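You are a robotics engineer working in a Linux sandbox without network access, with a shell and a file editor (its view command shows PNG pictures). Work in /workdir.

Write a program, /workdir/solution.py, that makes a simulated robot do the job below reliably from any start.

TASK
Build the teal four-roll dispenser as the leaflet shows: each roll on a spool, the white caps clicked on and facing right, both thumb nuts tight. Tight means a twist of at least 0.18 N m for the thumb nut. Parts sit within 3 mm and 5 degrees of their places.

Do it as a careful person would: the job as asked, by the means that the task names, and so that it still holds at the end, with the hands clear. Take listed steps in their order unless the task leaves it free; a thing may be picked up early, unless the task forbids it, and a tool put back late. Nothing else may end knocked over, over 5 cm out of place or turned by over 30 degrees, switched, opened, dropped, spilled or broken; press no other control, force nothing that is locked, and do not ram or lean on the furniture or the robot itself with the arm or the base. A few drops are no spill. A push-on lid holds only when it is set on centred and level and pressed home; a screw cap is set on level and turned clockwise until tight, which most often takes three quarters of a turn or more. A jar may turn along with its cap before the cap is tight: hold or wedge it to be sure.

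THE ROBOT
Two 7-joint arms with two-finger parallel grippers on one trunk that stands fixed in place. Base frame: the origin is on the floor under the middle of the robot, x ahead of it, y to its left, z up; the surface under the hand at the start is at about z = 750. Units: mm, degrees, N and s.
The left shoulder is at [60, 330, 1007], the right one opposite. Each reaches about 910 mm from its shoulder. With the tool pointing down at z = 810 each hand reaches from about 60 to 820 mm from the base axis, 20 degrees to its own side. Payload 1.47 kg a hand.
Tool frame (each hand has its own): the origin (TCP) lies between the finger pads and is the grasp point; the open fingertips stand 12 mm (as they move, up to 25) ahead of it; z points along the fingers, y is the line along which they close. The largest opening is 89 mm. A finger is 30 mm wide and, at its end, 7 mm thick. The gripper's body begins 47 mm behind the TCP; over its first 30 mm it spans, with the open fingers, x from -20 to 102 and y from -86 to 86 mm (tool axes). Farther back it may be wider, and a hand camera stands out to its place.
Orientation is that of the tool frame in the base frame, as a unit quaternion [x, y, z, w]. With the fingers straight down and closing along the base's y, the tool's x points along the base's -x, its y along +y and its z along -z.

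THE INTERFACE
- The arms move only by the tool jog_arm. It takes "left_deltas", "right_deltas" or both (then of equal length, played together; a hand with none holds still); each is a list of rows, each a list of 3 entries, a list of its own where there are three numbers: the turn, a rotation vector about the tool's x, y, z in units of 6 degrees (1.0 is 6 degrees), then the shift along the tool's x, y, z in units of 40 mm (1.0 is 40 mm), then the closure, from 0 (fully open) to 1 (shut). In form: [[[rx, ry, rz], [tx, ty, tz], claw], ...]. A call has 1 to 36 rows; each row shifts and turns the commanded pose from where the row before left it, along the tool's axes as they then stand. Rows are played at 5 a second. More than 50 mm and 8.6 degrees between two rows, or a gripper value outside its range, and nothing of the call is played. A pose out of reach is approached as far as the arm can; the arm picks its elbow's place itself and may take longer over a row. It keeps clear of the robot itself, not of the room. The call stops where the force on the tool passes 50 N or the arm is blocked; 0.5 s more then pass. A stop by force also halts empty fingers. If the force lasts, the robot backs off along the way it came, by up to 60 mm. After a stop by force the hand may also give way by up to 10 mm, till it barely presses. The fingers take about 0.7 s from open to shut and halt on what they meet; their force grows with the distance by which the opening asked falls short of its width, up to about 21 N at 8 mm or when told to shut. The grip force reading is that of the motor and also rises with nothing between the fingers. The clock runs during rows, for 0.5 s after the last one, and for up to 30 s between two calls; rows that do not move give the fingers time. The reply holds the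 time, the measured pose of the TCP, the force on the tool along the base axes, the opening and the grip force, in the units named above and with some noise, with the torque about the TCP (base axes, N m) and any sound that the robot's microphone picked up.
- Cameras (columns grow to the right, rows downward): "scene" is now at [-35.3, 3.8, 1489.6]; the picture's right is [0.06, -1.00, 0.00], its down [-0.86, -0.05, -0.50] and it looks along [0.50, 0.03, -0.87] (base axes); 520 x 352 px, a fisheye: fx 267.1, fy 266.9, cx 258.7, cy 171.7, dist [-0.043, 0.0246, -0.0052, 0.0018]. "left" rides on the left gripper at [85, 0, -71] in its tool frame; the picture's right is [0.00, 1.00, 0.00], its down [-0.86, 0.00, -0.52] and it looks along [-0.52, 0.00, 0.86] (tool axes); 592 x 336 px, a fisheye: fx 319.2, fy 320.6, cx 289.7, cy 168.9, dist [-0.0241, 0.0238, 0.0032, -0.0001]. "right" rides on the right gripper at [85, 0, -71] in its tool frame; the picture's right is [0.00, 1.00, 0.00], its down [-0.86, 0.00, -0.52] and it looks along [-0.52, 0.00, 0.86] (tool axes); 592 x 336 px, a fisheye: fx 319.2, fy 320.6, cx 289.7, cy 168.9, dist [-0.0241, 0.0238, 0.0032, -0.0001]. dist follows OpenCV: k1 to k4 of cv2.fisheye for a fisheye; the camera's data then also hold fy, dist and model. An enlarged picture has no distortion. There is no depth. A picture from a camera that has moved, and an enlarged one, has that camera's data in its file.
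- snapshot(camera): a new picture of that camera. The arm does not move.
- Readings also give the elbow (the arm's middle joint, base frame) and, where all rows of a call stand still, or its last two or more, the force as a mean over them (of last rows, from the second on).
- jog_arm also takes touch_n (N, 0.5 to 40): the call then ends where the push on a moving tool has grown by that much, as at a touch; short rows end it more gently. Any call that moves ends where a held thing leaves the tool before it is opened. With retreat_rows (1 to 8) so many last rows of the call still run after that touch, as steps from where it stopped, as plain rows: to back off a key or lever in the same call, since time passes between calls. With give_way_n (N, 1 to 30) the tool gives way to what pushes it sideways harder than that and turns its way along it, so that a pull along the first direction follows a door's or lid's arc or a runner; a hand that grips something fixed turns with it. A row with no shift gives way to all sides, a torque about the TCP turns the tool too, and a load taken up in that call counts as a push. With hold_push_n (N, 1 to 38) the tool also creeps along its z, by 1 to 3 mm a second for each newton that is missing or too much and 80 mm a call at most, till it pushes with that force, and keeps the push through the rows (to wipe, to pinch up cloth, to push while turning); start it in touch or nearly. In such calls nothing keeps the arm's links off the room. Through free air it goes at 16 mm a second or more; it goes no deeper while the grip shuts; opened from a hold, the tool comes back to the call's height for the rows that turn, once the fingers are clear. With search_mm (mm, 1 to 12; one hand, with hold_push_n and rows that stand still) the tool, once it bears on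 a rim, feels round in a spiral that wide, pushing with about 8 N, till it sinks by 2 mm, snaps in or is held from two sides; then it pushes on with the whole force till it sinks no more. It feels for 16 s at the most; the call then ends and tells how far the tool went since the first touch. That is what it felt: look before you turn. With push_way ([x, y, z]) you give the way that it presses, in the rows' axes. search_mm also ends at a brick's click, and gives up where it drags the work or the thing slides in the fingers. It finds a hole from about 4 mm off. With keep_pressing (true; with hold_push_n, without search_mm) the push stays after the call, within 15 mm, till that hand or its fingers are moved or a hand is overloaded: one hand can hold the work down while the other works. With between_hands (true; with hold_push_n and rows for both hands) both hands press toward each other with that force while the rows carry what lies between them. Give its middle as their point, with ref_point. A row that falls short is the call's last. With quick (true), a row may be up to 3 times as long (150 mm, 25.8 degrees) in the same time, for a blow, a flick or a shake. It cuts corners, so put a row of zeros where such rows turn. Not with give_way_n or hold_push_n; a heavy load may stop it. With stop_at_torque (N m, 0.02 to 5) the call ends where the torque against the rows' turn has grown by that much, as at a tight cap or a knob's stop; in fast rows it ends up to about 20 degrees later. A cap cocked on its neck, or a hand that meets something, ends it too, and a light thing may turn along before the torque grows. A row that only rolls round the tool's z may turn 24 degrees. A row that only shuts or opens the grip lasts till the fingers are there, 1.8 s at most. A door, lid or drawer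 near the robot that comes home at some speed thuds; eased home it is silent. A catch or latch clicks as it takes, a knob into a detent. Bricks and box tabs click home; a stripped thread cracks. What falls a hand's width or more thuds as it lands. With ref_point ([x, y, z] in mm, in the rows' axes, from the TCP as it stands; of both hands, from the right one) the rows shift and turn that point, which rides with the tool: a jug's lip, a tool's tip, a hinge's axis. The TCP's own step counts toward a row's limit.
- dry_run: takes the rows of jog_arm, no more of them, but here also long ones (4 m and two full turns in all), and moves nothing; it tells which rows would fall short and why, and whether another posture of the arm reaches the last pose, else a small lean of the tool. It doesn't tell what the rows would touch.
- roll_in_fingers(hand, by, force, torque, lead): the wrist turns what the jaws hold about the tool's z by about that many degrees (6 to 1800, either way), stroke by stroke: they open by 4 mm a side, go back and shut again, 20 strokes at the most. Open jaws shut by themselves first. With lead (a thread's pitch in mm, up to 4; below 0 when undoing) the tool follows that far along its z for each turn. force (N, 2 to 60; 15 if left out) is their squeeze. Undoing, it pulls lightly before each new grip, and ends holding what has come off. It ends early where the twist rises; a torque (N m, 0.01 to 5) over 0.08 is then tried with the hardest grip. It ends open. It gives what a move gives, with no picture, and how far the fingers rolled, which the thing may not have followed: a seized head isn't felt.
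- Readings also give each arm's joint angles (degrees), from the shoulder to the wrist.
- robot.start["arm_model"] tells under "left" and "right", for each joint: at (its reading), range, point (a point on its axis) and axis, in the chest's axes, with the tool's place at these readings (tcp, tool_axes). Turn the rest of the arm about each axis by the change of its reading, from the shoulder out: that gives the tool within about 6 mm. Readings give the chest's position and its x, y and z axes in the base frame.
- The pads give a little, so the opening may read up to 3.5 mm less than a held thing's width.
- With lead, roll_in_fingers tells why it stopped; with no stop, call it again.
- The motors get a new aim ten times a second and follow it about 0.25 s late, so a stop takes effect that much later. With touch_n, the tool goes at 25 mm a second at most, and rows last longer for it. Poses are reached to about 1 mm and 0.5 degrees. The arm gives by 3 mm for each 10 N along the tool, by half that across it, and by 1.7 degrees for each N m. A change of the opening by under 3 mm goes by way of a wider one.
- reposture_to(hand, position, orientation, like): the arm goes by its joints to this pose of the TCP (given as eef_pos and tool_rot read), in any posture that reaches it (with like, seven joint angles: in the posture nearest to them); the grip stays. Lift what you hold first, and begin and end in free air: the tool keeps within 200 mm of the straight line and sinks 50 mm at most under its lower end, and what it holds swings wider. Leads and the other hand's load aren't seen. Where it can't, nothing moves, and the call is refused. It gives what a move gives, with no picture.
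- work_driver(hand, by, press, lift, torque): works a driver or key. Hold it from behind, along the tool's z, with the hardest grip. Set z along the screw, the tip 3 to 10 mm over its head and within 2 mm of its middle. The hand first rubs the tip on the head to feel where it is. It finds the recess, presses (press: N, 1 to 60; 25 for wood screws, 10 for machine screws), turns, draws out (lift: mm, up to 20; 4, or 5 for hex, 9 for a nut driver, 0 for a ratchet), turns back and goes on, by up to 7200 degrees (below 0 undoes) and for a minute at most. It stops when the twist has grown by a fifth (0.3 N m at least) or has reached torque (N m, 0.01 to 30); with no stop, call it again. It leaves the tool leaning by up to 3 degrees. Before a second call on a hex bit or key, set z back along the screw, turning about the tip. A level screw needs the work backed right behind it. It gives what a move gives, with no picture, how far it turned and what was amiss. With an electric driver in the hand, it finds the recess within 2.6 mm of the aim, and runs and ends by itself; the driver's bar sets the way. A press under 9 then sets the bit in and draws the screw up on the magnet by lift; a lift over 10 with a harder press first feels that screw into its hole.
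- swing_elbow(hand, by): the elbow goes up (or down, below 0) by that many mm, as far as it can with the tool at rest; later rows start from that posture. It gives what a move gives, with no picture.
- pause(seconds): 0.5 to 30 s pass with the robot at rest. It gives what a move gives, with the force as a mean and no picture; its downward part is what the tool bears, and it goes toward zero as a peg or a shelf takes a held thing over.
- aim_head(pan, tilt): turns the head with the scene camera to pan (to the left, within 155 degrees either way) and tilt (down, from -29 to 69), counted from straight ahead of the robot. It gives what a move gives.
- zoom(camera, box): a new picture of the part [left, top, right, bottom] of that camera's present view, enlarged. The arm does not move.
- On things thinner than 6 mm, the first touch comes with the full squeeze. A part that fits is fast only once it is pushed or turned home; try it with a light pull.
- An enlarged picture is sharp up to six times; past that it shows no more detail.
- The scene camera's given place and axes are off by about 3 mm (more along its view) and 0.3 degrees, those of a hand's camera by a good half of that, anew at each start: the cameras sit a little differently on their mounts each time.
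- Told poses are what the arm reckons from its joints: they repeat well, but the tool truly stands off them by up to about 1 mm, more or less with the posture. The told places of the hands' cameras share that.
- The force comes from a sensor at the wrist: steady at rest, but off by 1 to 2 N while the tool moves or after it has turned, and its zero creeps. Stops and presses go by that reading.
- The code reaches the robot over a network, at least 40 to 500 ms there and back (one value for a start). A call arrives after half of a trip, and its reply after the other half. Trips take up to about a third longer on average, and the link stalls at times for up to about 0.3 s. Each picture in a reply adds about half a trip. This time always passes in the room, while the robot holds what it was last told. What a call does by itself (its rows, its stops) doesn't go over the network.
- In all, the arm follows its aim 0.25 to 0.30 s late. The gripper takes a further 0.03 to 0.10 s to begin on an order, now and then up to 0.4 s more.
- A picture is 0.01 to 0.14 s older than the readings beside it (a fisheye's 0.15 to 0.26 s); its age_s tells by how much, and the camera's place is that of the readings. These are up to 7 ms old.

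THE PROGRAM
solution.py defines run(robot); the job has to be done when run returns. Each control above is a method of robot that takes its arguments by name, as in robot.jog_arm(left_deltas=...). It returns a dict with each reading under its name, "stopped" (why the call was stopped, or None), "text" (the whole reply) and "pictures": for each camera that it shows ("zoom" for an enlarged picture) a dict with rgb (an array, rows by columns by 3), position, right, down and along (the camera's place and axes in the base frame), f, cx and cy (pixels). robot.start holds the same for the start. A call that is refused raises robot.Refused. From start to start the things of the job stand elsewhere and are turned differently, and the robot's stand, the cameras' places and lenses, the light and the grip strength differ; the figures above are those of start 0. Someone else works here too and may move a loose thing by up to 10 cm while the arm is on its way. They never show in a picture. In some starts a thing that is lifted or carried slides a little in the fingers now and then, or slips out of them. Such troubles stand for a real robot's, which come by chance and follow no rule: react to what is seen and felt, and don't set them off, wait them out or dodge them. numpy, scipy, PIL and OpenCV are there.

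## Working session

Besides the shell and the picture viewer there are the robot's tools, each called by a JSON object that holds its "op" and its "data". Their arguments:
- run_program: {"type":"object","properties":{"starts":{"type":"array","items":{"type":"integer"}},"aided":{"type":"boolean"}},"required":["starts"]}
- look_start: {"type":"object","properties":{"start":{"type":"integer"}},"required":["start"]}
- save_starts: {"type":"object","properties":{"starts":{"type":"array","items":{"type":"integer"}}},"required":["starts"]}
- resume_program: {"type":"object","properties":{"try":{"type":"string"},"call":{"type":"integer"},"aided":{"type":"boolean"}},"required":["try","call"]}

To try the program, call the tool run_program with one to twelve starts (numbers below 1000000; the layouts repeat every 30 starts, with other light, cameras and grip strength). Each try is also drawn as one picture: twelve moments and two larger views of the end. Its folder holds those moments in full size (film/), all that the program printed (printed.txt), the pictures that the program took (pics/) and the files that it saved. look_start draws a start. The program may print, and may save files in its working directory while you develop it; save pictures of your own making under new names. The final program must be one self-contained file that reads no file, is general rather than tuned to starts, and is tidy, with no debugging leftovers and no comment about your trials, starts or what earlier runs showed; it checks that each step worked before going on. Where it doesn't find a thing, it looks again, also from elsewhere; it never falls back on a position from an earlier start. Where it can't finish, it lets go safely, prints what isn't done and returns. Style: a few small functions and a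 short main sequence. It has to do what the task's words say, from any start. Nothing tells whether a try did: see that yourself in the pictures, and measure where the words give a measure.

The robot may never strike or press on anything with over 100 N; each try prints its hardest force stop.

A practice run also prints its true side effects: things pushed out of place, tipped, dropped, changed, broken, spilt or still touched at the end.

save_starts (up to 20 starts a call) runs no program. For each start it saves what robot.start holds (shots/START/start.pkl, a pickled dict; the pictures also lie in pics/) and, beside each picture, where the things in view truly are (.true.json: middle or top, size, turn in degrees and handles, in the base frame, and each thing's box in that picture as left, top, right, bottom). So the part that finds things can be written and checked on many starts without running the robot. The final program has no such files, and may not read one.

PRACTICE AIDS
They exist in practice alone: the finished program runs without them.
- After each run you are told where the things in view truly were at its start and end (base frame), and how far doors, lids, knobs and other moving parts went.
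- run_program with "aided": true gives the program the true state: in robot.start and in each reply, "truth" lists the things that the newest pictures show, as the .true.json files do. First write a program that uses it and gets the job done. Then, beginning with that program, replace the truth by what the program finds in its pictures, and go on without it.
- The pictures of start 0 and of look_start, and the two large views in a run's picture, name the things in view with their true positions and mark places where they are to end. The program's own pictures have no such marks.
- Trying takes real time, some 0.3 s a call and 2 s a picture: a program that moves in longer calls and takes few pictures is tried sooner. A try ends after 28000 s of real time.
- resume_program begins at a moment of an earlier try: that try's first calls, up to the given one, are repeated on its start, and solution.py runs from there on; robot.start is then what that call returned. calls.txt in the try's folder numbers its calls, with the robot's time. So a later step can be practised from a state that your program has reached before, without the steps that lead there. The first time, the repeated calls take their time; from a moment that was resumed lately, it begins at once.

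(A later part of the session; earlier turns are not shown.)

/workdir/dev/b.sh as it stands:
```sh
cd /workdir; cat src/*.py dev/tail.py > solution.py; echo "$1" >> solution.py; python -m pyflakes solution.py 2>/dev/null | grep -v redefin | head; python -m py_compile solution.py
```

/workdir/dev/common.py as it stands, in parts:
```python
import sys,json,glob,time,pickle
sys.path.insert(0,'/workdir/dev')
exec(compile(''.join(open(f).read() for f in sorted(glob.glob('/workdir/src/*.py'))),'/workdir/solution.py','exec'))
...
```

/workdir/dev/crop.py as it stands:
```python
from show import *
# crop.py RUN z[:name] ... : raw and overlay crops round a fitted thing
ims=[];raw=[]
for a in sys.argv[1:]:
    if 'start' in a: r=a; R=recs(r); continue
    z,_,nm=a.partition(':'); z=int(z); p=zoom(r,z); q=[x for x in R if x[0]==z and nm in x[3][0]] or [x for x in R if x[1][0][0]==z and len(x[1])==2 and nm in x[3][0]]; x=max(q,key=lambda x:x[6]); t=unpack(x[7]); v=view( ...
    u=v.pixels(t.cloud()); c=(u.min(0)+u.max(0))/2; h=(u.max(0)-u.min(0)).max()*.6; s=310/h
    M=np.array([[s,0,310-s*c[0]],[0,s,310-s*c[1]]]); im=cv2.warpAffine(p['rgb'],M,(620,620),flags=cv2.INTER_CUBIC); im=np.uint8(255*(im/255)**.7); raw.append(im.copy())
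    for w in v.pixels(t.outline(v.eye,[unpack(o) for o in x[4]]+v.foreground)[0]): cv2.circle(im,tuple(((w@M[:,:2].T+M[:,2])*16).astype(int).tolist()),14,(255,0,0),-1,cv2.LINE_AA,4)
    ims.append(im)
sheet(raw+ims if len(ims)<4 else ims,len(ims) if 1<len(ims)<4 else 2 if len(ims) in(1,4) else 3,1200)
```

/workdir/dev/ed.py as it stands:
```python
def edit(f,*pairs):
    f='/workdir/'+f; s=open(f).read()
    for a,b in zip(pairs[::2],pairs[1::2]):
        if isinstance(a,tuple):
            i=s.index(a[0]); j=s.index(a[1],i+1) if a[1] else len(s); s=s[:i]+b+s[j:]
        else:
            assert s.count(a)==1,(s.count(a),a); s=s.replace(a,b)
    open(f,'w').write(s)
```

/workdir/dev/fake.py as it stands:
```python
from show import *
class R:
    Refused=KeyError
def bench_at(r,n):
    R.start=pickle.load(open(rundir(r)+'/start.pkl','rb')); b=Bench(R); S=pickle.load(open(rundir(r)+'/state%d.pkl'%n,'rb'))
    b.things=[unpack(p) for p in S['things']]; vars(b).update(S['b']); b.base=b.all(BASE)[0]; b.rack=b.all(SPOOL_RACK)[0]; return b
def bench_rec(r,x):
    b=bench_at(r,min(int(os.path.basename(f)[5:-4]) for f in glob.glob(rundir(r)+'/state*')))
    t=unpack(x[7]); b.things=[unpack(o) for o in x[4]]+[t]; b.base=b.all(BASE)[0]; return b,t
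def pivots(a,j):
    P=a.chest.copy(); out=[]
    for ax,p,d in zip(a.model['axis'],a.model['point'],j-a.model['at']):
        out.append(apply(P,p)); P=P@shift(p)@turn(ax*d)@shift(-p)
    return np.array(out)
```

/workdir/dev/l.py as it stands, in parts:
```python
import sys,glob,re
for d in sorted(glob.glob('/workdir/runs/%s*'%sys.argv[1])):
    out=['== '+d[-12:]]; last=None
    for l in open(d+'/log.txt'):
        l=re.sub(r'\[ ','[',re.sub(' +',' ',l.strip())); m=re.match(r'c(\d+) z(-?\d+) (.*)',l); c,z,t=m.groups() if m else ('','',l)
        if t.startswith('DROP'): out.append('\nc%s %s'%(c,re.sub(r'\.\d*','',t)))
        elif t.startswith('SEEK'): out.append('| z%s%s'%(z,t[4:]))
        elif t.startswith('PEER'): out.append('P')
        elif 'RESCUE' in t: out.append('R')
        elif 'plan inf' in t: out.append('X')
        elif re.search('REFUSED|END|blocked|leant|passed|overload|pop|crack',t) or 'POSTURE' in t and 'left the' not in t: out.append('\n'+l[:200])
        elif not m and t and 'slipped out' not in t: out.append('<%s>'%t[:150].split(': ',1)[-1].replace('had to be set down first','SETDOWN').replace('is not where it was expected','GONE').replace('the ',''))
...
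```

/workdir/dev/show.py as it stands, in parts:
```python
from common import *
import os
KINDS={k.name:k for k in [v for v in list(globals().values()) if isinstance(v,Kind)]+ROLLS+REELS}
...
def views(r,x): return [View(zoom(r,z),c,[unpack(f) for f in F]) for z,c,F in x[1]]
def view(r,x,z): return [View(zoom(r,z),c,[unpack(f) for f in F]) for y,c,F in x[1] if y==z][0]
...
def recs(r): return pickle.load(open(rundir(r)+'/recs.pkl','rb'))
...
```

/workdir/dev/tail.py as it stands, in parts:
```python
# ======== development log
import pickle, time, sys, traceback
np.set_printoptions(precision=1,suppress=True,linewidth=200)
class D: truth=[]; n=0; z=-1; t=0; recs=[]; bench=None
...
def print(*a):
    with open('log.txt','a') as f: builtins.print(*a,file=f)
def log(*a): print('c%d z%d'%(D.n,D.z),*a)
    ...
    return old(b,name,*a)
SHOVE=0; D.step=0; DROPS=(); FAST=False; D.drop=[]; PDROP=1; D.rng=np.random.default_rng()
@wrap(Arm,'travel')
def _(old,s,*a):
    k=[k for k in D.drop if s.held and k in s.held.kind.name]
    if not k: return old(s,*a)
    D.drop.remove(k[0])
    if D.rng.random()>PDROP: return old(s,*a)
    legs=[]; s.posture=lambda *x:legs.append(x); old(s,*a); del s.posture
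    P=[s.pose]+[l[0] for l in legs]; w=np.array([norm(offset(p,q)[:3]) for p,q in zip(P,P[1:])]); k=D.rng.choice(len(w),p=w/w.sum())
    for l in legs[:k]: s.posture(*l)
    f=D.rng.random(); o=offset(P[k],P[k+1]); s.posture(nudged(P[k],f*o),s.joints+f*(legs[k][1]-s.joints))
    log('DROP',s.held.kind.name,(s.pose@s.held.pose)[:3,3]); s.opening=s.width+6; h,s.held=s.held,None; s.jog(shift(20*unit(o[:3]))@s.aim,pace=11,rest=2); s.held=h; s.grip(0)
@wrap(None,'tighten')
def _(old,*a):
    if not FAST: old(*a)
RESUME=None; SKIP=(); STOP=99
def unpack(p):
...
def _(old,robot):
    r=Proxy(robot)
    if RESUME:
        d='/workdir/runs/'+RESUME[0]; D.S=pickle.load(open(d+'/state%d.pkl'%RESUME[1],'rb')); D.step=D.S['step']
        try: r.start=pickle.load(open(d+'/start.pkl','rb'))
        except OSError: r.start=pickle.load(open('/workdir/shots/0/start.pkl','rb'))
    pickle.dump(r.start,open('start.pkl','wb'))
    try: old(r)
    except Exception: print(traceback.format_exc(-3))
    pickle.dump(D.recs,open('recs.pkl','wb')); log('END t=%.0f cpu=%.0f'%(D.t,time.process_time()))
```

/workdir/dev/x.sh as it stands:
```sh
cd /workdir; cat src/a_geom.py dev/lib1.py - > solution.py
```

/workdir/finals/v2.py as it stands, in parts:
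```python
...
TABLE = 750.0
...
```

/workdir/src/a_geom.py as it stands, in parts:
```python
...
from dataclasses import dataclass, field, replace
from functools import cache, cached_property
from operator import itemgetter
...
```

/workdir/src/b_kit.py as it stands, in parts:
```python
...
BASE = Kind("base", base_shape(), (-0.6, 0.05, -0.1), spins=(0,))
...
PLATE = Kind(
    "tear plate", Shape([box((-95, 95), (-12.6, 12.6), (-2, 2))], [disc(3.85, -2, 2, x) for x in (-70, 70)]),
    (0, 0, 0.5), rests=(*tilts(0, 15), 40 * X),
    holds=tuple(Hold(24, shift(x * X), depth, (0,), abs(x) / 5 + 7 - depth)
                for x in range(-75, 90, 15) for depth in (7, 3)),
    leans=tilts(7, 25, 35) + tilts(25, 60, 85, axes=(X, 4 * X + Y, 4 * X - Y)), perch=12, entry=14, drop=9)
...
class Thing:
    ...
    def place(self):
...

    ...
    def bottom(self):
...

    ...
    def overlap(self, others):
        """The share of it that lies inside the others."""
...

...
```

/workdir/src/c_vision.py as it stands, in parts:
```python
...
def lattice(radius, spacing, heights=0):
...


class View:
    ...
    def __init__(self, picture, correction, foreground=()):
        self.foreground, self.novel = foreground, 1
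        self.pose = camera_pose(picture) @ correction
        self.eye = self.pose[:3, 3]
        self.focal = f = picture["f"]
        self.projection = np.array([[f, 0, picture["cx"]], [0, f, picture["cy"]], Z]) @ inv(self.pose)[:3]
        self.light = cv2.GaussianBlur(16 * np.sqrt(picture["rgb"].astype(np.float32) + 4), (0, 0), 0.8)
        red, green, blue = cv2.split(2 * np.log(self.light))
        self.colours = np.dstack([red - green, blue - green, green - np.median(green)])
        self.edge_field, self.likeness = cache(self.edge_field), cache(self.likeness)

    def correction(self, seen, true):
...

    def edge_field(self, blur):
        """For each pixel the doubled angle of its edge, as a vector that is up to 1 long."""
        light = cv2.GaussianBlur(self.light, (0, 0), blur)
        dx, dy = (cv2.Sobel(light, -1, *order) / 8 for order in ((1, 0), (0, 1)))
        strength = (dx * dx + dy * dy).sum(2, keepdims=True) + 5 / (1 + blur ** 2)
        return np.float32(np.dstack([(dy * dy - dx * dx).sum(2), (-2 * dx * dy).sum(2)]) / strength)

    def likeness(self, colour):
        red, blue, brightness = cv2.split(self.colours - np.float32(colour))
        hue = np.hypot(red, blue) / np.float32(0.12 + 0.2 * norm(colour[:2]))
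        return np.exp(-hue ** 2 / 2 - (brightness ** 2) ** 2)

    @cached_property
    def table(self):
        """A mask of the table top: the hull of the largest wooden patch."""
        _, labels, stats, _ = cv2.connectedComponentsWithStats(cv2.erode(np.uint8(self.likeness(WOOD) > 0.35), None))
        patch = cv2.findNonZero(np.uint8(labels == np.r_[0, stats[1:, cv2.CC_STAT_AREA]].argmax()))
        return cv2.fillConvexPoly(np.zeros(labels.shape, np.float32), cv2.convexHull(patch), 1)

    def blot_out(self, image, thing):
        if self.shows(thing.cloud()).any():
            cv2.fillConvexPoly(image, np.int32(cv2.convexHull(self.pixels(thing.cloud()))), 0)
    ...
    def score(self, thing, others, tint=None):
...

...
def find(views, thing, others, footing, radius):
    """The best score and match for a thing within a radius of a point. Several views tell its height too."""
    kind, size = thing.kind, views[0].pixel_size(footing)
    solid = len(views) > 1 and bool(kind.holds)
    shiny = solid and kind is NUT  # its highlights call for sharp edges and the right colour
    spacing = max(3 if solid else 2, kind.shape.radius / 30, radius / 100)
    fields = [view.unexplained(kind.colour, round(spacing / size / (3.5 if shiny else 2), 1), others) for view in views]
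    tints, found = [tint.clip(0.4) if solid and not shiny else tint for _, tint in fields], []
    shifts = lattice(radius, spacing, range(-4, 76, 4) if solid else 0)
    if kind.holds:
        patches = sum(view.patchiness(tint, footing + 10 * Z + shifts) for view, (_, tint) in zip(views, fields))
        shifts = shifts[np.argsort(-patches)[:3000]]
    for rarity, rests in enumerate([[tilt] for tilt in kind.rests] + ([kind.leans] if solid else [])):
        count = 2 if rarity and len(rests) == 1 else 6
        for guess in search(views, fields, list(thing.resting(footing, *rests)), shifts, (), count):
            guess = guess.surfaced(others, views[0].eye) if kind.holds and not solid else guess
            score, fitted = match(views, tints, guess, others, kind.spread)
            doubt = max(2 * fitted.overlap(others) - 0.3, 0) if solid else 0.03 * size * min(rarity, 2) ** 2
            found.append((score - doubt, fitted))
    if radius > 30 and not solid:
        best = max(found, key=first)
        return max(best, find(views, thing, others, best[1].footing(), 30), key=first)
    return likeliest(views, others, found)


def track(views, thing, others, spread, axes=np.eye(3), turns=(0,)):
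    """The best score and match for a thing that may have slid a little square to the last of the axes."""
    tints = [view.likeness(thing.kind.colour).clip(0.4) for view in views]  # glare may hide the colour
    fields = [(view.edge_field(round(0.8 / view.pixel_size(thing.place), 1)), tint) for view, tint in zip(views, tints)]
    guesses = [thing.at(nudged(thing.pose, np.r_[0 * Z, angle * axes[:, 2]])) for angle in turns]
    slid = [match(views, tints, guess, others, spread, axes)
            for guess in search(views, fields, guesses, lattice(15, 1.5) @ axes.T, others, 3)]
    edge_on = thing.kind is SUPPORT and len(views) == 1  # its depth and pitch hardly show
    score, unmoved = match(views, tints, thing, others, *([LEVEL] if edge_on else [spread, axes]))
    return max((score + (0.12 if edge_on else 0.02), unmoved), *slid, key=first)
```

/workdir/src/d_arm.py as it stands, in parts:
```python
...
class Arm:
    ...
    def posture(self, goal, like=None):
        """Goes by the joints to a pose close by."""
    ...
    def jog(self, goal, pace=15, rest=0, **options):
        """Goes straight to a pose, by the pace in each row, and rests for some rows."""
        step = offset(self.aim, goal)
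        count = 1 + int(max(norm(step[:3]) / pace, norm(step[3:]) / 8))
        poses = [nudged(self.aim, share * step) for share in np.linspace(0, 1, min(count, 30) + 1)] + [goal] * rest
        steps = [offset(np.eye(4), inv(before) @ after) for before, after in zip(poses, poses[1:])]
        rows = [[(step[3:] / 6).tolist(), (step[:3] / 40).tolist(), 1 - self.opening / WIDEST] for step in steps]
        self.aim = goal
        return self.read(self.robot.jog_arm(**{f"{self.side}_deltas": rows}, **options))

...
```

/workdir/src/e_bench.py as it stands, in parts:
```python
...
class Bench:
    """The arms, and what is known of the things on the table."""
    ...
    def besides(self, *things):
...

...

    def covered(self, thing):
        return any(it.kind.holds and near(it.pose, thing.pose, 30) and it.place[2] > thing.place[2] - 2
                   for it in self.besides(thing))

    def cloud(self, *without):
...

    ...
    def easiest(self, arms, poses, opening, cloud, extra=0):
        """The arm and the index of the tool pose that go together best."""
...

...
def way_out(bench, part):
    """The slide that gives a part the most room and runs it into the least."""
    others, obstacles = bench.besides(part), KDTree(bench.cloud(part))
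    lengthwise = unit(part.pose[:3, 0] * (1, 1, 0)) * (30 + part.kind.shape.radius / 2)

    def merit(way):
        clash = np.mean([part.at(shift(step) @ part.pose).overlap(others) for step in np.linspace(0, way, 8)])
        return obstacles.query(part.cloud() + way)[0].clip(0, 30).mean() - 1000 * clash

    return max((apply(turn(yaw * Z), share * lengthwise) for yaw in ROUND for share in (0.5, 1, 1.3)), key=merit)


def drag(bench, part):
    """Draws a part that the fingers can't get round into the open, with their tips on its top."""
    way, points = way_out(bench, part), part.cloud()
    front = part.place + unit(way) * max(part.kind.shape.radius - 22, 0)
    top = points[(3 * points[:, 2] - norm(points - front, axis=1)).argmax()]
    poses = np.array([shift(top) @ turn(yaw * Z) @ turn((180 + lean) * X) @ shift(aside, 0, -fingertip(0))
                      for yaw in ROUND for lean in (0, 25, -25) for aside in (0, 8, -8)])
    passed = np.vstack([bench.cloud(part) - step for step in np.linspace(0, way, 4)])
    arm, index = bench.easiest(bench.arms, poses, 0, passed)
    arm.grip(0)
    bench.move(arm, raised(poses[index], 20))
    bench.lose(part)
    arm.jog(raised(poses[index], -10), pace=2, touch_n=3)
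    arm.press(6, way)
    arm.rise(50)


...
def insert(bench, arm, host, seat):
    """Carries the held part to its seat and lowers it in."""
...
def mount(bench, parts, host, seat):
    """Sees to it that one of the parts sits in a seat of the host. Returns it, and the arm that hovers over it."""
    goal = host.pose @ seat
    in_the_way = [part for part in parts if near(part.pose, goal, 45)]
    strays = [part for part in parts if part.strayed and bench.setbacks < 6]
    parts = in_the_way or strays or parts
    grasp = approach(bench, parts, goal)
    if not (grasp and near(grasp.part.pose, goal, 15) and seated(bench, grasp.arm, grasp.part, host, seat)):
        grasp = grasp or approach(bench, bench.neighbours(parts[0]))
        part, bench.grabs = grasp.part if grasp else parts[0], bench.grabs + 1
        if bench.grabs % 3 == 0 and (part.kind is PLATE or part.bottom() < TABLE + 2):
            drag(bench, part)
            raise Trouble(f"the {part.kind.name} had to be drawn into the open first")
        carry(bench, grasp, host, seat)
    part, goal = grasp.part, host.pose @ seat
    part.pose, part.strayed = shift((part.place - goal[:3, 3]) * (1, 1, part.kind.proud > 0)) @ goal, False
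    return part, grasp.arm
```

```bash
cd /workdir && python dev/l.py 053 500; grep -c DRAG runs/053*/log.txt
```

```text
== 53_start1000 
c44 DROP tear plate [535 51 835] | z11 tear plate 0.84 [537 50 763] t1 R R <tear plate SETDOWN> | z15 tear plate 0.86 [687 90 766] t10 <The dispenser is built.> 
c123 z19 END t=316 cpu=150
== 53_start1001 
c44 DROP tear plate [531 -41 838] | z11 tear plate 0.83 [528 -34 751] t4 X X X <there is no way to grip it> X X X <there is no way to grip it> X X X 
c105 z19 REFUSED jog_arm {'left_deltas': [[[2.982872122941833e-16, -4.912802867770944e-19, 6.188691394898046e-20], [0.084420056363615, 0.00012757086319226119, 0.0001398868855318369], 1.0], [[2.9828721 <rows must be a list of 1 to 36 entries> | z22 tear plate 0.78 [528 -32 751] t0 X X X <there is no way to grip it> X X X <there is no way to grip it> X X X 
c167 z30 REFUSED jog_arm {'left_deltas': [[[2.650462234552931e-16, 8.402558067963329e-19, 8.77400530693391e-19], [0.08441786123516123, -0.0006200053199989953, -0.00014851594790457056], 1.0], [[2.65046 <rows must be a list of 1 to 36 entries> | z33 tear plate 0.79 [529 -31 752] t7 X X X <there is no way to grip it> X X X <there is no way to grip it> X X X <hand has no room> X X X <there is no way to grip it> X X X <there is no way to grip it> <tear plate> 
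c261 z47 END t=536 cpu=227
== 53_start1002 
c43 DROP tear plate [538 76 791] | z11 tear plate 0.82 [540 77 763] t6 <The dispenser is built.> 
c89 z14 END t=217 cpu=91
== 53_start1004 
c43 DROP tear plate [534 -39 794] | z11 tear plate 0.83 [536 -40 763] t6 <The dispenser is built.> 
c89 z14 END t=192 cpu=89
== 53_start1006 
c41 DROP tear plate [524 -5 848] | z11 tear plate 0.81 [526 -7 761] t4 R R <tear plate SETDOWN> | z15 tear plate 0.73 [389 -29 751] t8 X <The dispenser is built.> 
c135 z20 END t=298 cpu=150
== 53_start1007 
c42 DROP tear plate [534 8 840] | z11 tear plate 0.56 [532 12 775] t85 ERR [-2.9 -4.1 12.7] t73 | z13 tear plate 0.53 [534 12 765] t90 ERR [-1.4 -3.6 2.7] t73 MISSING tear plate P | z16 tear plate 0.58 [534 13 761] t90 ERR [-0.5 -3.5 -1.3] t73 X X X <there is no way to grip it> X X X <there is no way to grip it> X R 
c155 z28 REFUSED jog_arm {'left_deltas': [[[-2.1062657548975784e-16, -4.141453520557489e-16, 2.835129002866174e-16], [-0.07225672184926282, 0.039582671576761416, -0.018410866833119145], 1.0], [[-2.106 <rows must be a list of 1 to 36 entries> | z31 tear plate 0.48 [534 9 763] t74 ERR [-0.7 -7.3 0.7] t73 | z33 tear plate 0.54 [533 11 761] t86 ERR [-1.8 -5.4 -1. ] t73 X X X <there is no way to grip it> X X X <there is no way to grip it> X X X <tear plate had to be drawn into open first> | z44 tear 
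c344 z60 END t=878 cpu=450
== 53_start1009 
c42 DROP tear plate [535 60 812] | z11 tear plate 0.86 [535 59 763] t3 <The dispenser is built.> 
c85 z14 END t=195 cpu=86
== 53_start1011 
c42 DROP tear plate [535 69 807] | z11 tear plate 0.82 [536 68 764] t8 ERR [0. -0.8 0.2] t0 <The dispenser is built.> 
c85 z14 END t=192 cpu=89
runs/053_start1000/log.txt:0
runs/053_start1001/log.txt:3
runs/053_start1002/log.txt:0
runs/053_start1004/log.txt:0
runs/053_start1006/log.txt:0
runs/053_start1007/log.txt:3
runs/053_start1009/log.txt:0
runs/053_start1011/log.txt:0
```

```bash
cd /workdir && grep -E "DRAG|SEEK|jog_ |plan [0-9]|^tear|see tear" runs/053_start1007/log.txt | cut -c1-150 | tail -n +14 | grep -v "no way"; grep -E "DRAG" runs/053_start1001/log.txt; python dev/crop.py 053_start1007 16:plate 28:plate 33:plate
```

```text
c117 z24   see tear plate 0.50 [534.2  14.7 797.5] t83.9 moved [ 0.3  3.5 35.4] ERR [-0.8 -1.3 35.5] t73
c117 z24   plan 68.3 right tear plate [460.4  26.  826.5] z [ 0.9 -0.2 -0.3] cam [-0.2 -1.   0.2] w 24 RESCUE
c130 z25   see tear plate 0.50 [533.6  -7.9 803.8] t6.2 moved [ -0.6 -22.6   6.3] ERR [ -1.4 -23.9  41.8] t73
c130 z25   plan 32.4 right tear plate [533.4 -10.3 825.6] z [ 0.   0.1 -1. ] cam [-1.  0. -0.] w 24 
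c138 z26   see tear plate 0.62 [534.7  -8.4 804.2] t11.3 moved [ 1.1 -0.5  0.4] ERR [ -0.3 -24.4  42.2] t73
c138 z26   plan 30.9 right tear plate [534.7 -11.9 821.8] z [-0.   0.2 -1. ] cam [ 1. -0. -0.] w 24 
c141 z27   see tear plate 0.62 [535.2  -8.5 804.1] t11.7 moved [ 0.5 -0.  -0.1] ERR [  0.2 -24.5  42.1] t73
c141 z27   plan 30.3 right tear plate [535.5 -12.1 821.7] z [-0.   0.2 -1. ] cam [ 1. -0. -0.] w 24 
c143 z28   see tear plate 0.52 [533.5  -9.2 803.5] t11.6 moved [-1.7 -0.7 -0.7] ERR [ -1.5 -25.2  41.5] t73
c143 z28 DRAG tear plate [533.5  -9.2 803.5] [-24.6 -98.3   0. ]
c154 z28    jog_ touch_n=3 [517.1 -35.  829. ] F [-0.4  0.1  0.8] w 0.0 row 11: touch
tear plate: the rows must be a list of 1 to 36 entries
c174 z31 SEEK tear plate 0.48 [534   9 763] t74 ERR [-0.7 -7.3  0.7] t73
c185 z33 SEEK tear plate 0.54 [533  11 761] t86 ERR [-1.8 -5.4 -1. ] t73
c195 z35   see tear plate 0.71 [535.7  10.3 760.4] t84.5 moved [ 2.5 -0.3 -0.7] ERR [ 0.7 -5.7 -1.6] t73
c209 z38   see tear plate 0.57 [534.2  11.3 762.4] t83.8 moved [-1.5  1.1  2. ] ERR [-0.8 -4.7  0.4] t73
c222 z41   see tear plate 0.44 [534.2  10.1 762.8] t77.9 moved [ 0.  -1.3  0.4] ERR [-0.8 -5.9  0.8] t73
c222 z41 DRAG tear plate [534.2  10.1 762.8] [36.7 13.   0. ]
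c228 z41    jog_ touch_n=3 [599.2  31.3 797.9] F [-0.1  0.   0.5] w 0.0 row 13: touch
c229 z41    jog_ hold_push_n=6 [636.1  42.3 777.6] F [-2.3 -1.5  5.3] w 0.0
tear plate: the tear plate had to be drawn into the open first
c247 z44 SEEK tear plate 0.81 [552  20 751] t7 
c263 z46   see tear plate 0.83 [551.   20.4 752. ] t0.0 moved [-1.   0.5  1.2] ERR [-2.   0.4  0. ] t0
c278 z49   see tear plate 0.84 [551.2  20.5 752. ] t0.0 moved [0.3 0.1 0. ] ERR [-1.8  0.5  0. ] t0
c291 z52   see tear plate 0.82 [551.4  20.7 752. ] t0.0 moved [ 0.2  0.1 -0. ] ERR [-1.6  0.7  0. ] t0
c291 z52 DRAG tear plate [551.4  20.7 752. ] [-39.   -0.3   0. ]
c298 z52    jog_ touch_n=3 [473.2  33.8 777.9] F [ 0.5 -0.1  0.1] w 0.0 row 12: touch
c299 z52    jog_ hold_push_n=6 [437.4  34.5 777.7] F [2.6 0.3 5.7] w 0.0
tear plate: the tear plate had to be drawn into the open first
c318 z55 SEEK tear plate 0.81 [516  20 750] t4 
c327 z57   see tear plate 0.81 [515.7  19.8 752. ] t0.0 moved [-0.2 -0.1  2.1] ERR [-1.3 -0.2  0. ] t0
c341 z60   see tear plate 0.80 [516.8  18.5 752. ] t0.0 moved [ 1.2 -1.3 -0. ] ERR [-0.2 -1.5  0. ] t0
c98 z19 DRAG tear plate [527.5 -33.7 752. ] [101.3  -0.6   0. ]
c159 z30 DRAG tear plate [529.1 -30.2 752. ] [101.3   1.    0. ]
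c225 z41 DRAG tear plate [529.2 -29.2 752. ] [-101.3   -2.1    0. ]
```

View /workdir/pics/m.png

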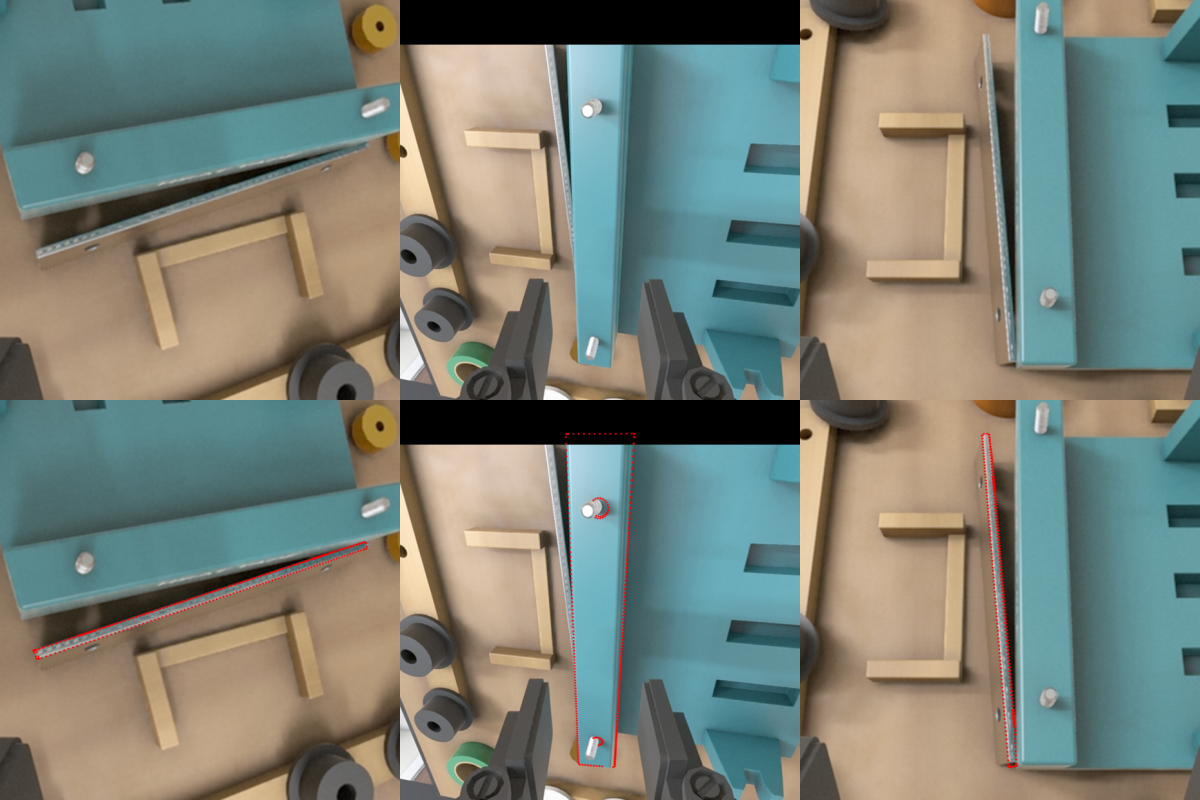

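```bash
cd /workdir && cat > /tmp/e.py <<'EOF'
import sys; sys.path.insert(0,'/workdir/dev')
from ed import edit
edit('src/d_arm.py',"min(count, 30) + 1)","min(count, 36 - rest) + 1)")
edit('src/c_vision.py',
'''    @cached_property
    def table(self):''','''    def despite_glare(self, tint):
        """The tint with a floor: glare may hide a thing's colour, though it does not turn it teal."""
        return np.maximum(tint, np.float32(0.4) * (self.likeness(BASE.colour) < 0.4))

    @cached_property
    def table(self):''',
'''    tints, found = [tint.clip(0.4) if solid and not shiny else tint for _, tint in fields], []
    shifts = lattice(radius, spacing, range(-4, 76, 4) if solid else 0)
''','''    tints = [view.despite_glare(tint) if solid and not shiny else tint for view, (_, tint) in zip(views, fields)]
    shifts, found = lattice(radius, spacing, range(-4, 76, 4) if solid else 0), []
''',
"[view.likeness(thing.kind.colour).clip(0.4) for view in views]  # glare may hide the colour","[view.despite_glare(view.likeness(thing.kind.colour)) for view in views]")
edit('src/e_bench.py',
'''    def covered(self, thing):''','''    def lying(self):
        """The parts that lie on the bare table."""
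        return [thing for thing in self.things if thing.kind.holds and thing.bottom() < TABLE + 2]

    def covered(self, thing):''',
"    others, obstacles = bench.besides(part), KDTree(bench.cloud(part))","    fixed, obstacles = bench.besides(part, *bench.lying()), KDTree(bench.cloud(part))",
"part.pose).overlap(others) for step","part.pose).overlap(fixed) for step",
'''    passed = np.vstack([bench.cloud(part) - step for step in np.linspace(0, way, 4)])
    arm, index = bench.easiest(bench.arms, poses, 0, passed)
''','''    passed = [bench.cloud(part, *bench.lying()) - step for step in np.linspace(way / 3, way, 3)]
    arm, index = bench.easiest(bench.arms, poses, 0, np.vstack([bench.cloud(part), *passed]))
''',
"part.bottom() < TABLE + 2):\n            drag","part in bench.lying()):\n            drag")
EOF
python /tmp/e.py; sh dev/b.sh ""
cat > /tmp/t.py <<'EOF'
import sys; sys.path.insert(0,'/workdir/dev')
from fake import *
from multiprocessing import Pool
def job(r):
    out=[]; n=0
    for x in recs(r):
        t=unpack(x[7])
        if x[6]<.38 or not (x[2]=='track' or len(x[1])>1) or t.kind is BASE: continue
        v=views(r,x)[-1]; O=[unpack(o) for o in x[4]]; L=v.likeness(t.kind.colour); n+=1
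        a,b=v.score(t,O,L.clip(.4)),v.score(t,O,v.despite_glare(L))
        if a-b>.02: out.append('%s z%d %s %.2f>%.2f %s'%(x[2],x[0],t.kind.name,a,b,t.place.round()))
    return r,n,out
R=['053_start1007']+[os.path.basename(d) for d in sorted(glob.glob('/workdir/runs/045*'))]+['046_start1001','046_start1002','046_start1015']
for r,n,out in Pool(8).imap(job,R): print(r,n,len(out),out[:8])
EOF
python /tmp/t.py
cat > /tmp/t2.py <<'EOF'
import sys; sys.path.insert(0,'/workdir/dev')
from fake import *
class Done(Exception): pass
def mv(b,arm,pose): print(arm.side,pose[:3,3],'z',pose[:3,2],'x',pose[:3,0]); raise Done
Bench.move=mv; Arm.grip=lambda *a:0
for r,z in (('046_start1010',27),('046_start1003',25),('053_start1001',19),('053_start1001',41),('053_start1007',41),('053_start1007',52),('053_start1007',60),('050_start1003',21)):
    x=[x for x in recs(r) if x[0]==z][0]; b,part=bench_rec(r,x); print(r,part.place,way_out(b,part),end=' ')
    try: drag(b,part)
    except Trouble as e: print(repr(e))
    except Done: pass
EOF
python /tmp/t2.py
```

```text
Still running in the background as job /tmp/bash_jobs.1000/5946f9a9184c (pid 10490).
```

```bash
cd /workdir && cat /tmp/bash_jobs.1000/5946f9a9184c/stdout | cut -c1-500; tail -3 /tmp/bash_jobs.1000/5946f9a9184c/stderr; nproc; free -g | head -2; top -bn1 | head -18 | tail -12
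```

```text
Shell command timed out.
Tool interaction exceeded 880.0 seconds.
```

```bash

```

```text
(no output)
```

```bash
cd /workdir; nproc; free -g | head -2; cat /sys/fs/cgroup/memory.max /sys/fs/cgroup/memory.events 2>/dev/null; ps -eo pid,ppid,rss,etime,args | grep -E "python|t\.py" | grep -v grep | cut -c1-150 | head; cut -c1-400 /tmp/bash_jobs.1000/5946f9a9184c/stdout; grep -c "despite_glare" src/c_vision.py; grep -c "lying()" src/e_bench.py; grep -c "36 - rest" src/d_arm.py
```

```text
2
               total        used        free      shared  buff/cache   available
Mem:               3           0           3           0           0           3
3
3
1
```

```bash
cd /workdir && cat > /tmp/e.py <<'EOF'
import sys; sys.path.insert(0,'/workdir/dev')
from ed import edit
edit('src/a_geom.py',"import cache, cached_property","import cached_property, lru_cache")
edit('src/c_vision.py',
"        self.edge_field, self.likeness = cache(self.edge_field), cache(self.likeness)\n","",
"    def edge_field(self, blur):","    @lru_cache(8)\n    def edge_field(self, blur):",
"    def likeness(self, colour):","    @lru_cache(12)\n    def likeness(self, colour):")
edit('dev/tail.py',"import pickle, time, sys, traceback","import pickle, time, sys, traceback, resource\nfrom functools import cache",
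"log('END t=%.0f cpu=%.0f'%(D.t,time.process_time()))","log('END t=%.0f cpu=%.0f mem=%dMB'%(D.t,time.process_time(),resource.getrusage(0).ru_maxrss/1024))")
EOF
python /tmp/e.py; sh dev/b.sh ""
sed -i 's/from multiprocessing import Pool//; s/Pool(8).imap(job,R): print(r,n,len(out),out\[:8\])/map(job,R): print(r,n,len(out),out[:8],flush=True)/' /tmp/t.py
timeout 400 python /tmp/t.py | cut -c1-600
```

```text
Traceback (most recent call last):
  File "/tmp/t.py", line 2, in <module>
    from fake import *
  File "/workdir/dev/fake.py", line 1, in <module>
    from show import *
  File "/workdir/dev/show.py", line 9, in <module>
    @cache
     ^^^^^
NameError: name 'cache' is not defined
```

```bash
cd /workdir && cat > /tmp/t2.py <<'EOF'
import sys; sys.path.insert(0,'/workdir/dev')
from fake import *
class Done(Exception): pass
def mv(b,arm,pose): print(arm.side,pose[:3,3],'z',pose[:3,2]); raise Done
Bench.move=mv; Arm.grip=lambda *a:0
for r,z in (('046_start1010',27),('046_start1003',25),('053_start1001',19),('053_start1001',41),('053_start1007',41),('053_start1007',52),('053_start1007',60),('050_start1003',21)):
    x=[x for x in recs(r) if x[0]==z][0]; b,part=bench_rec(r,x); print(r,part.place,way_out(b,part),end=' ')
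    try: drag(b,part)
    except Trouble as e: print(repr(e))
    except Done: pass
EOF
timeout 200 python /tmp/t2.py
```

```text
Traceback (most recent call last):
  File "/tmp/t2.py", line 2, in <module>
    from fake import *
  File "/workdir/dev/fake.py", line 1, in <module>
    from show import *
  File "/workdir/dev/show.py", line 9, in <module>
    @cache
     ^^^^^
NameError: name 'cache' is not defined
```

```bash
cd /workdir && sed -i 's/^import os$/import os\nfrom functools import cache/' dev/show.py && timeout 150 python /tmp/t2.py; timeout 400 python /tmp/t.py | cut -c1-600
```

```text
046_start1010 [533.79  17.95 751.48] [-101.27   -2.57    0.  ] left [468.74  28.69 795.75] z [ 0.   -0.42 -0.91]
046_start1003 [540.83  99.88 758.96] [-77.93   0.11   0.  ] left [470.87 100.23 812.85] z [-0. -0. -1.]
053_start1001 [527.53 -33.68 750.29] [101.3   -0.61   0.  ] left [608.59 -21.53 793.42] z [ 0.   -0.42 -0.91]
053_start1001 [529.24 -29.21 751.25] [-101.28   -2.09    0.  ] left [466.56 -20.74 795.32] z [-0.11 -0.41 -0.91]
053_start1007 [534.23  10.09 762.79] [36.72 13.02  0.  ] left [603.7   28.2  818.69] z [-0.  0. -1.]
053_start1007 [551.45  20.65 751.77] [38.96  0.28  0.  ] left [624.45  31.53 798.33] z [ 0. -0. -1.]
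053_start1007 [516.85  18.51 751.29] [-77.93  -0.14   0.  ] left [443.81  28.58 797.59] z [ 0. -0. -1.]
050_start1003 [481.09 101.92 750.64] [-101.19   -4.75    0.  ] left [400.97  95.72 797.03] z [ 0.  0. -1.]
053_start1007 33 18 ['find z11 tear plate 0.67>0.63 [532.  12. 775.]', 'find z13 tear plate 0.55>0.53 [534.  12. 765.]', 'find z16 tear plate 0.59>0.56 [534.  13. 761.]', 'track z21 tear plate 0.57>0.54 [534.  11. 762.]', 'find z21 tear plate 0.49>0.18 [536.  -6. 809.]', 'track z24 tear plate 0.51>0.47 [531.  11. 758.]', 'find z24 tear plate 0.44>0.40 [534.  15. 798.]', 'track z25 tear plate 0.23>0.18 [534.  -8. 804.]']
045_start1007 112 0 []
045_start1009 89 0 []
045_start1016 98 0 []
045_start1018 109 0 []
045_start1019 117 0 []
045_start18 88 0 []
046_start1001 100 0 []
046_start1002 128 0 []
046_start1015 107 0 []
```

```bash
cd /workdir && cat > /tmp/e.py <<'EOF'
import sys; sys.path.insert(0,'/workdir/dev')
from ed import edit
edit('dev/tail.py',"    if D.rng.random()>PDROP: return old(s,*a)\n","    gap=GAP and s.held.kind is PLATE\n    if D.rng.random()>PDROP and not gap: return old(s,*a)\n",
"    for l in legs[:k]: s.posture(*l)\n    f=D.rng.random(); ","""    f=D.rng.random()
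    if gap:
        y=P[-1][1,3]+D.rng.uniform(0,40); k=min(i for i in range(len(legs)) if P[i+1][1,3]<=y); f=np.clip((P[k][1,3]-y)/(P[k][1,3]-P[k+1][1,3]),0,1)
    for l in legs[:k]: s.posture(*l)
    """,
"SHOVE=0; D.step=0","GAP=False; SHOVE=0; D.step=0")
EOF
python /tmp/e.py; sh dev/b.sh "FAST=True; GAP=True; PDROP=0.07; DROPS=('support','plate','nut','spool','roll','cap','reel'); TRIES=14"
```

```text
(no output)
```

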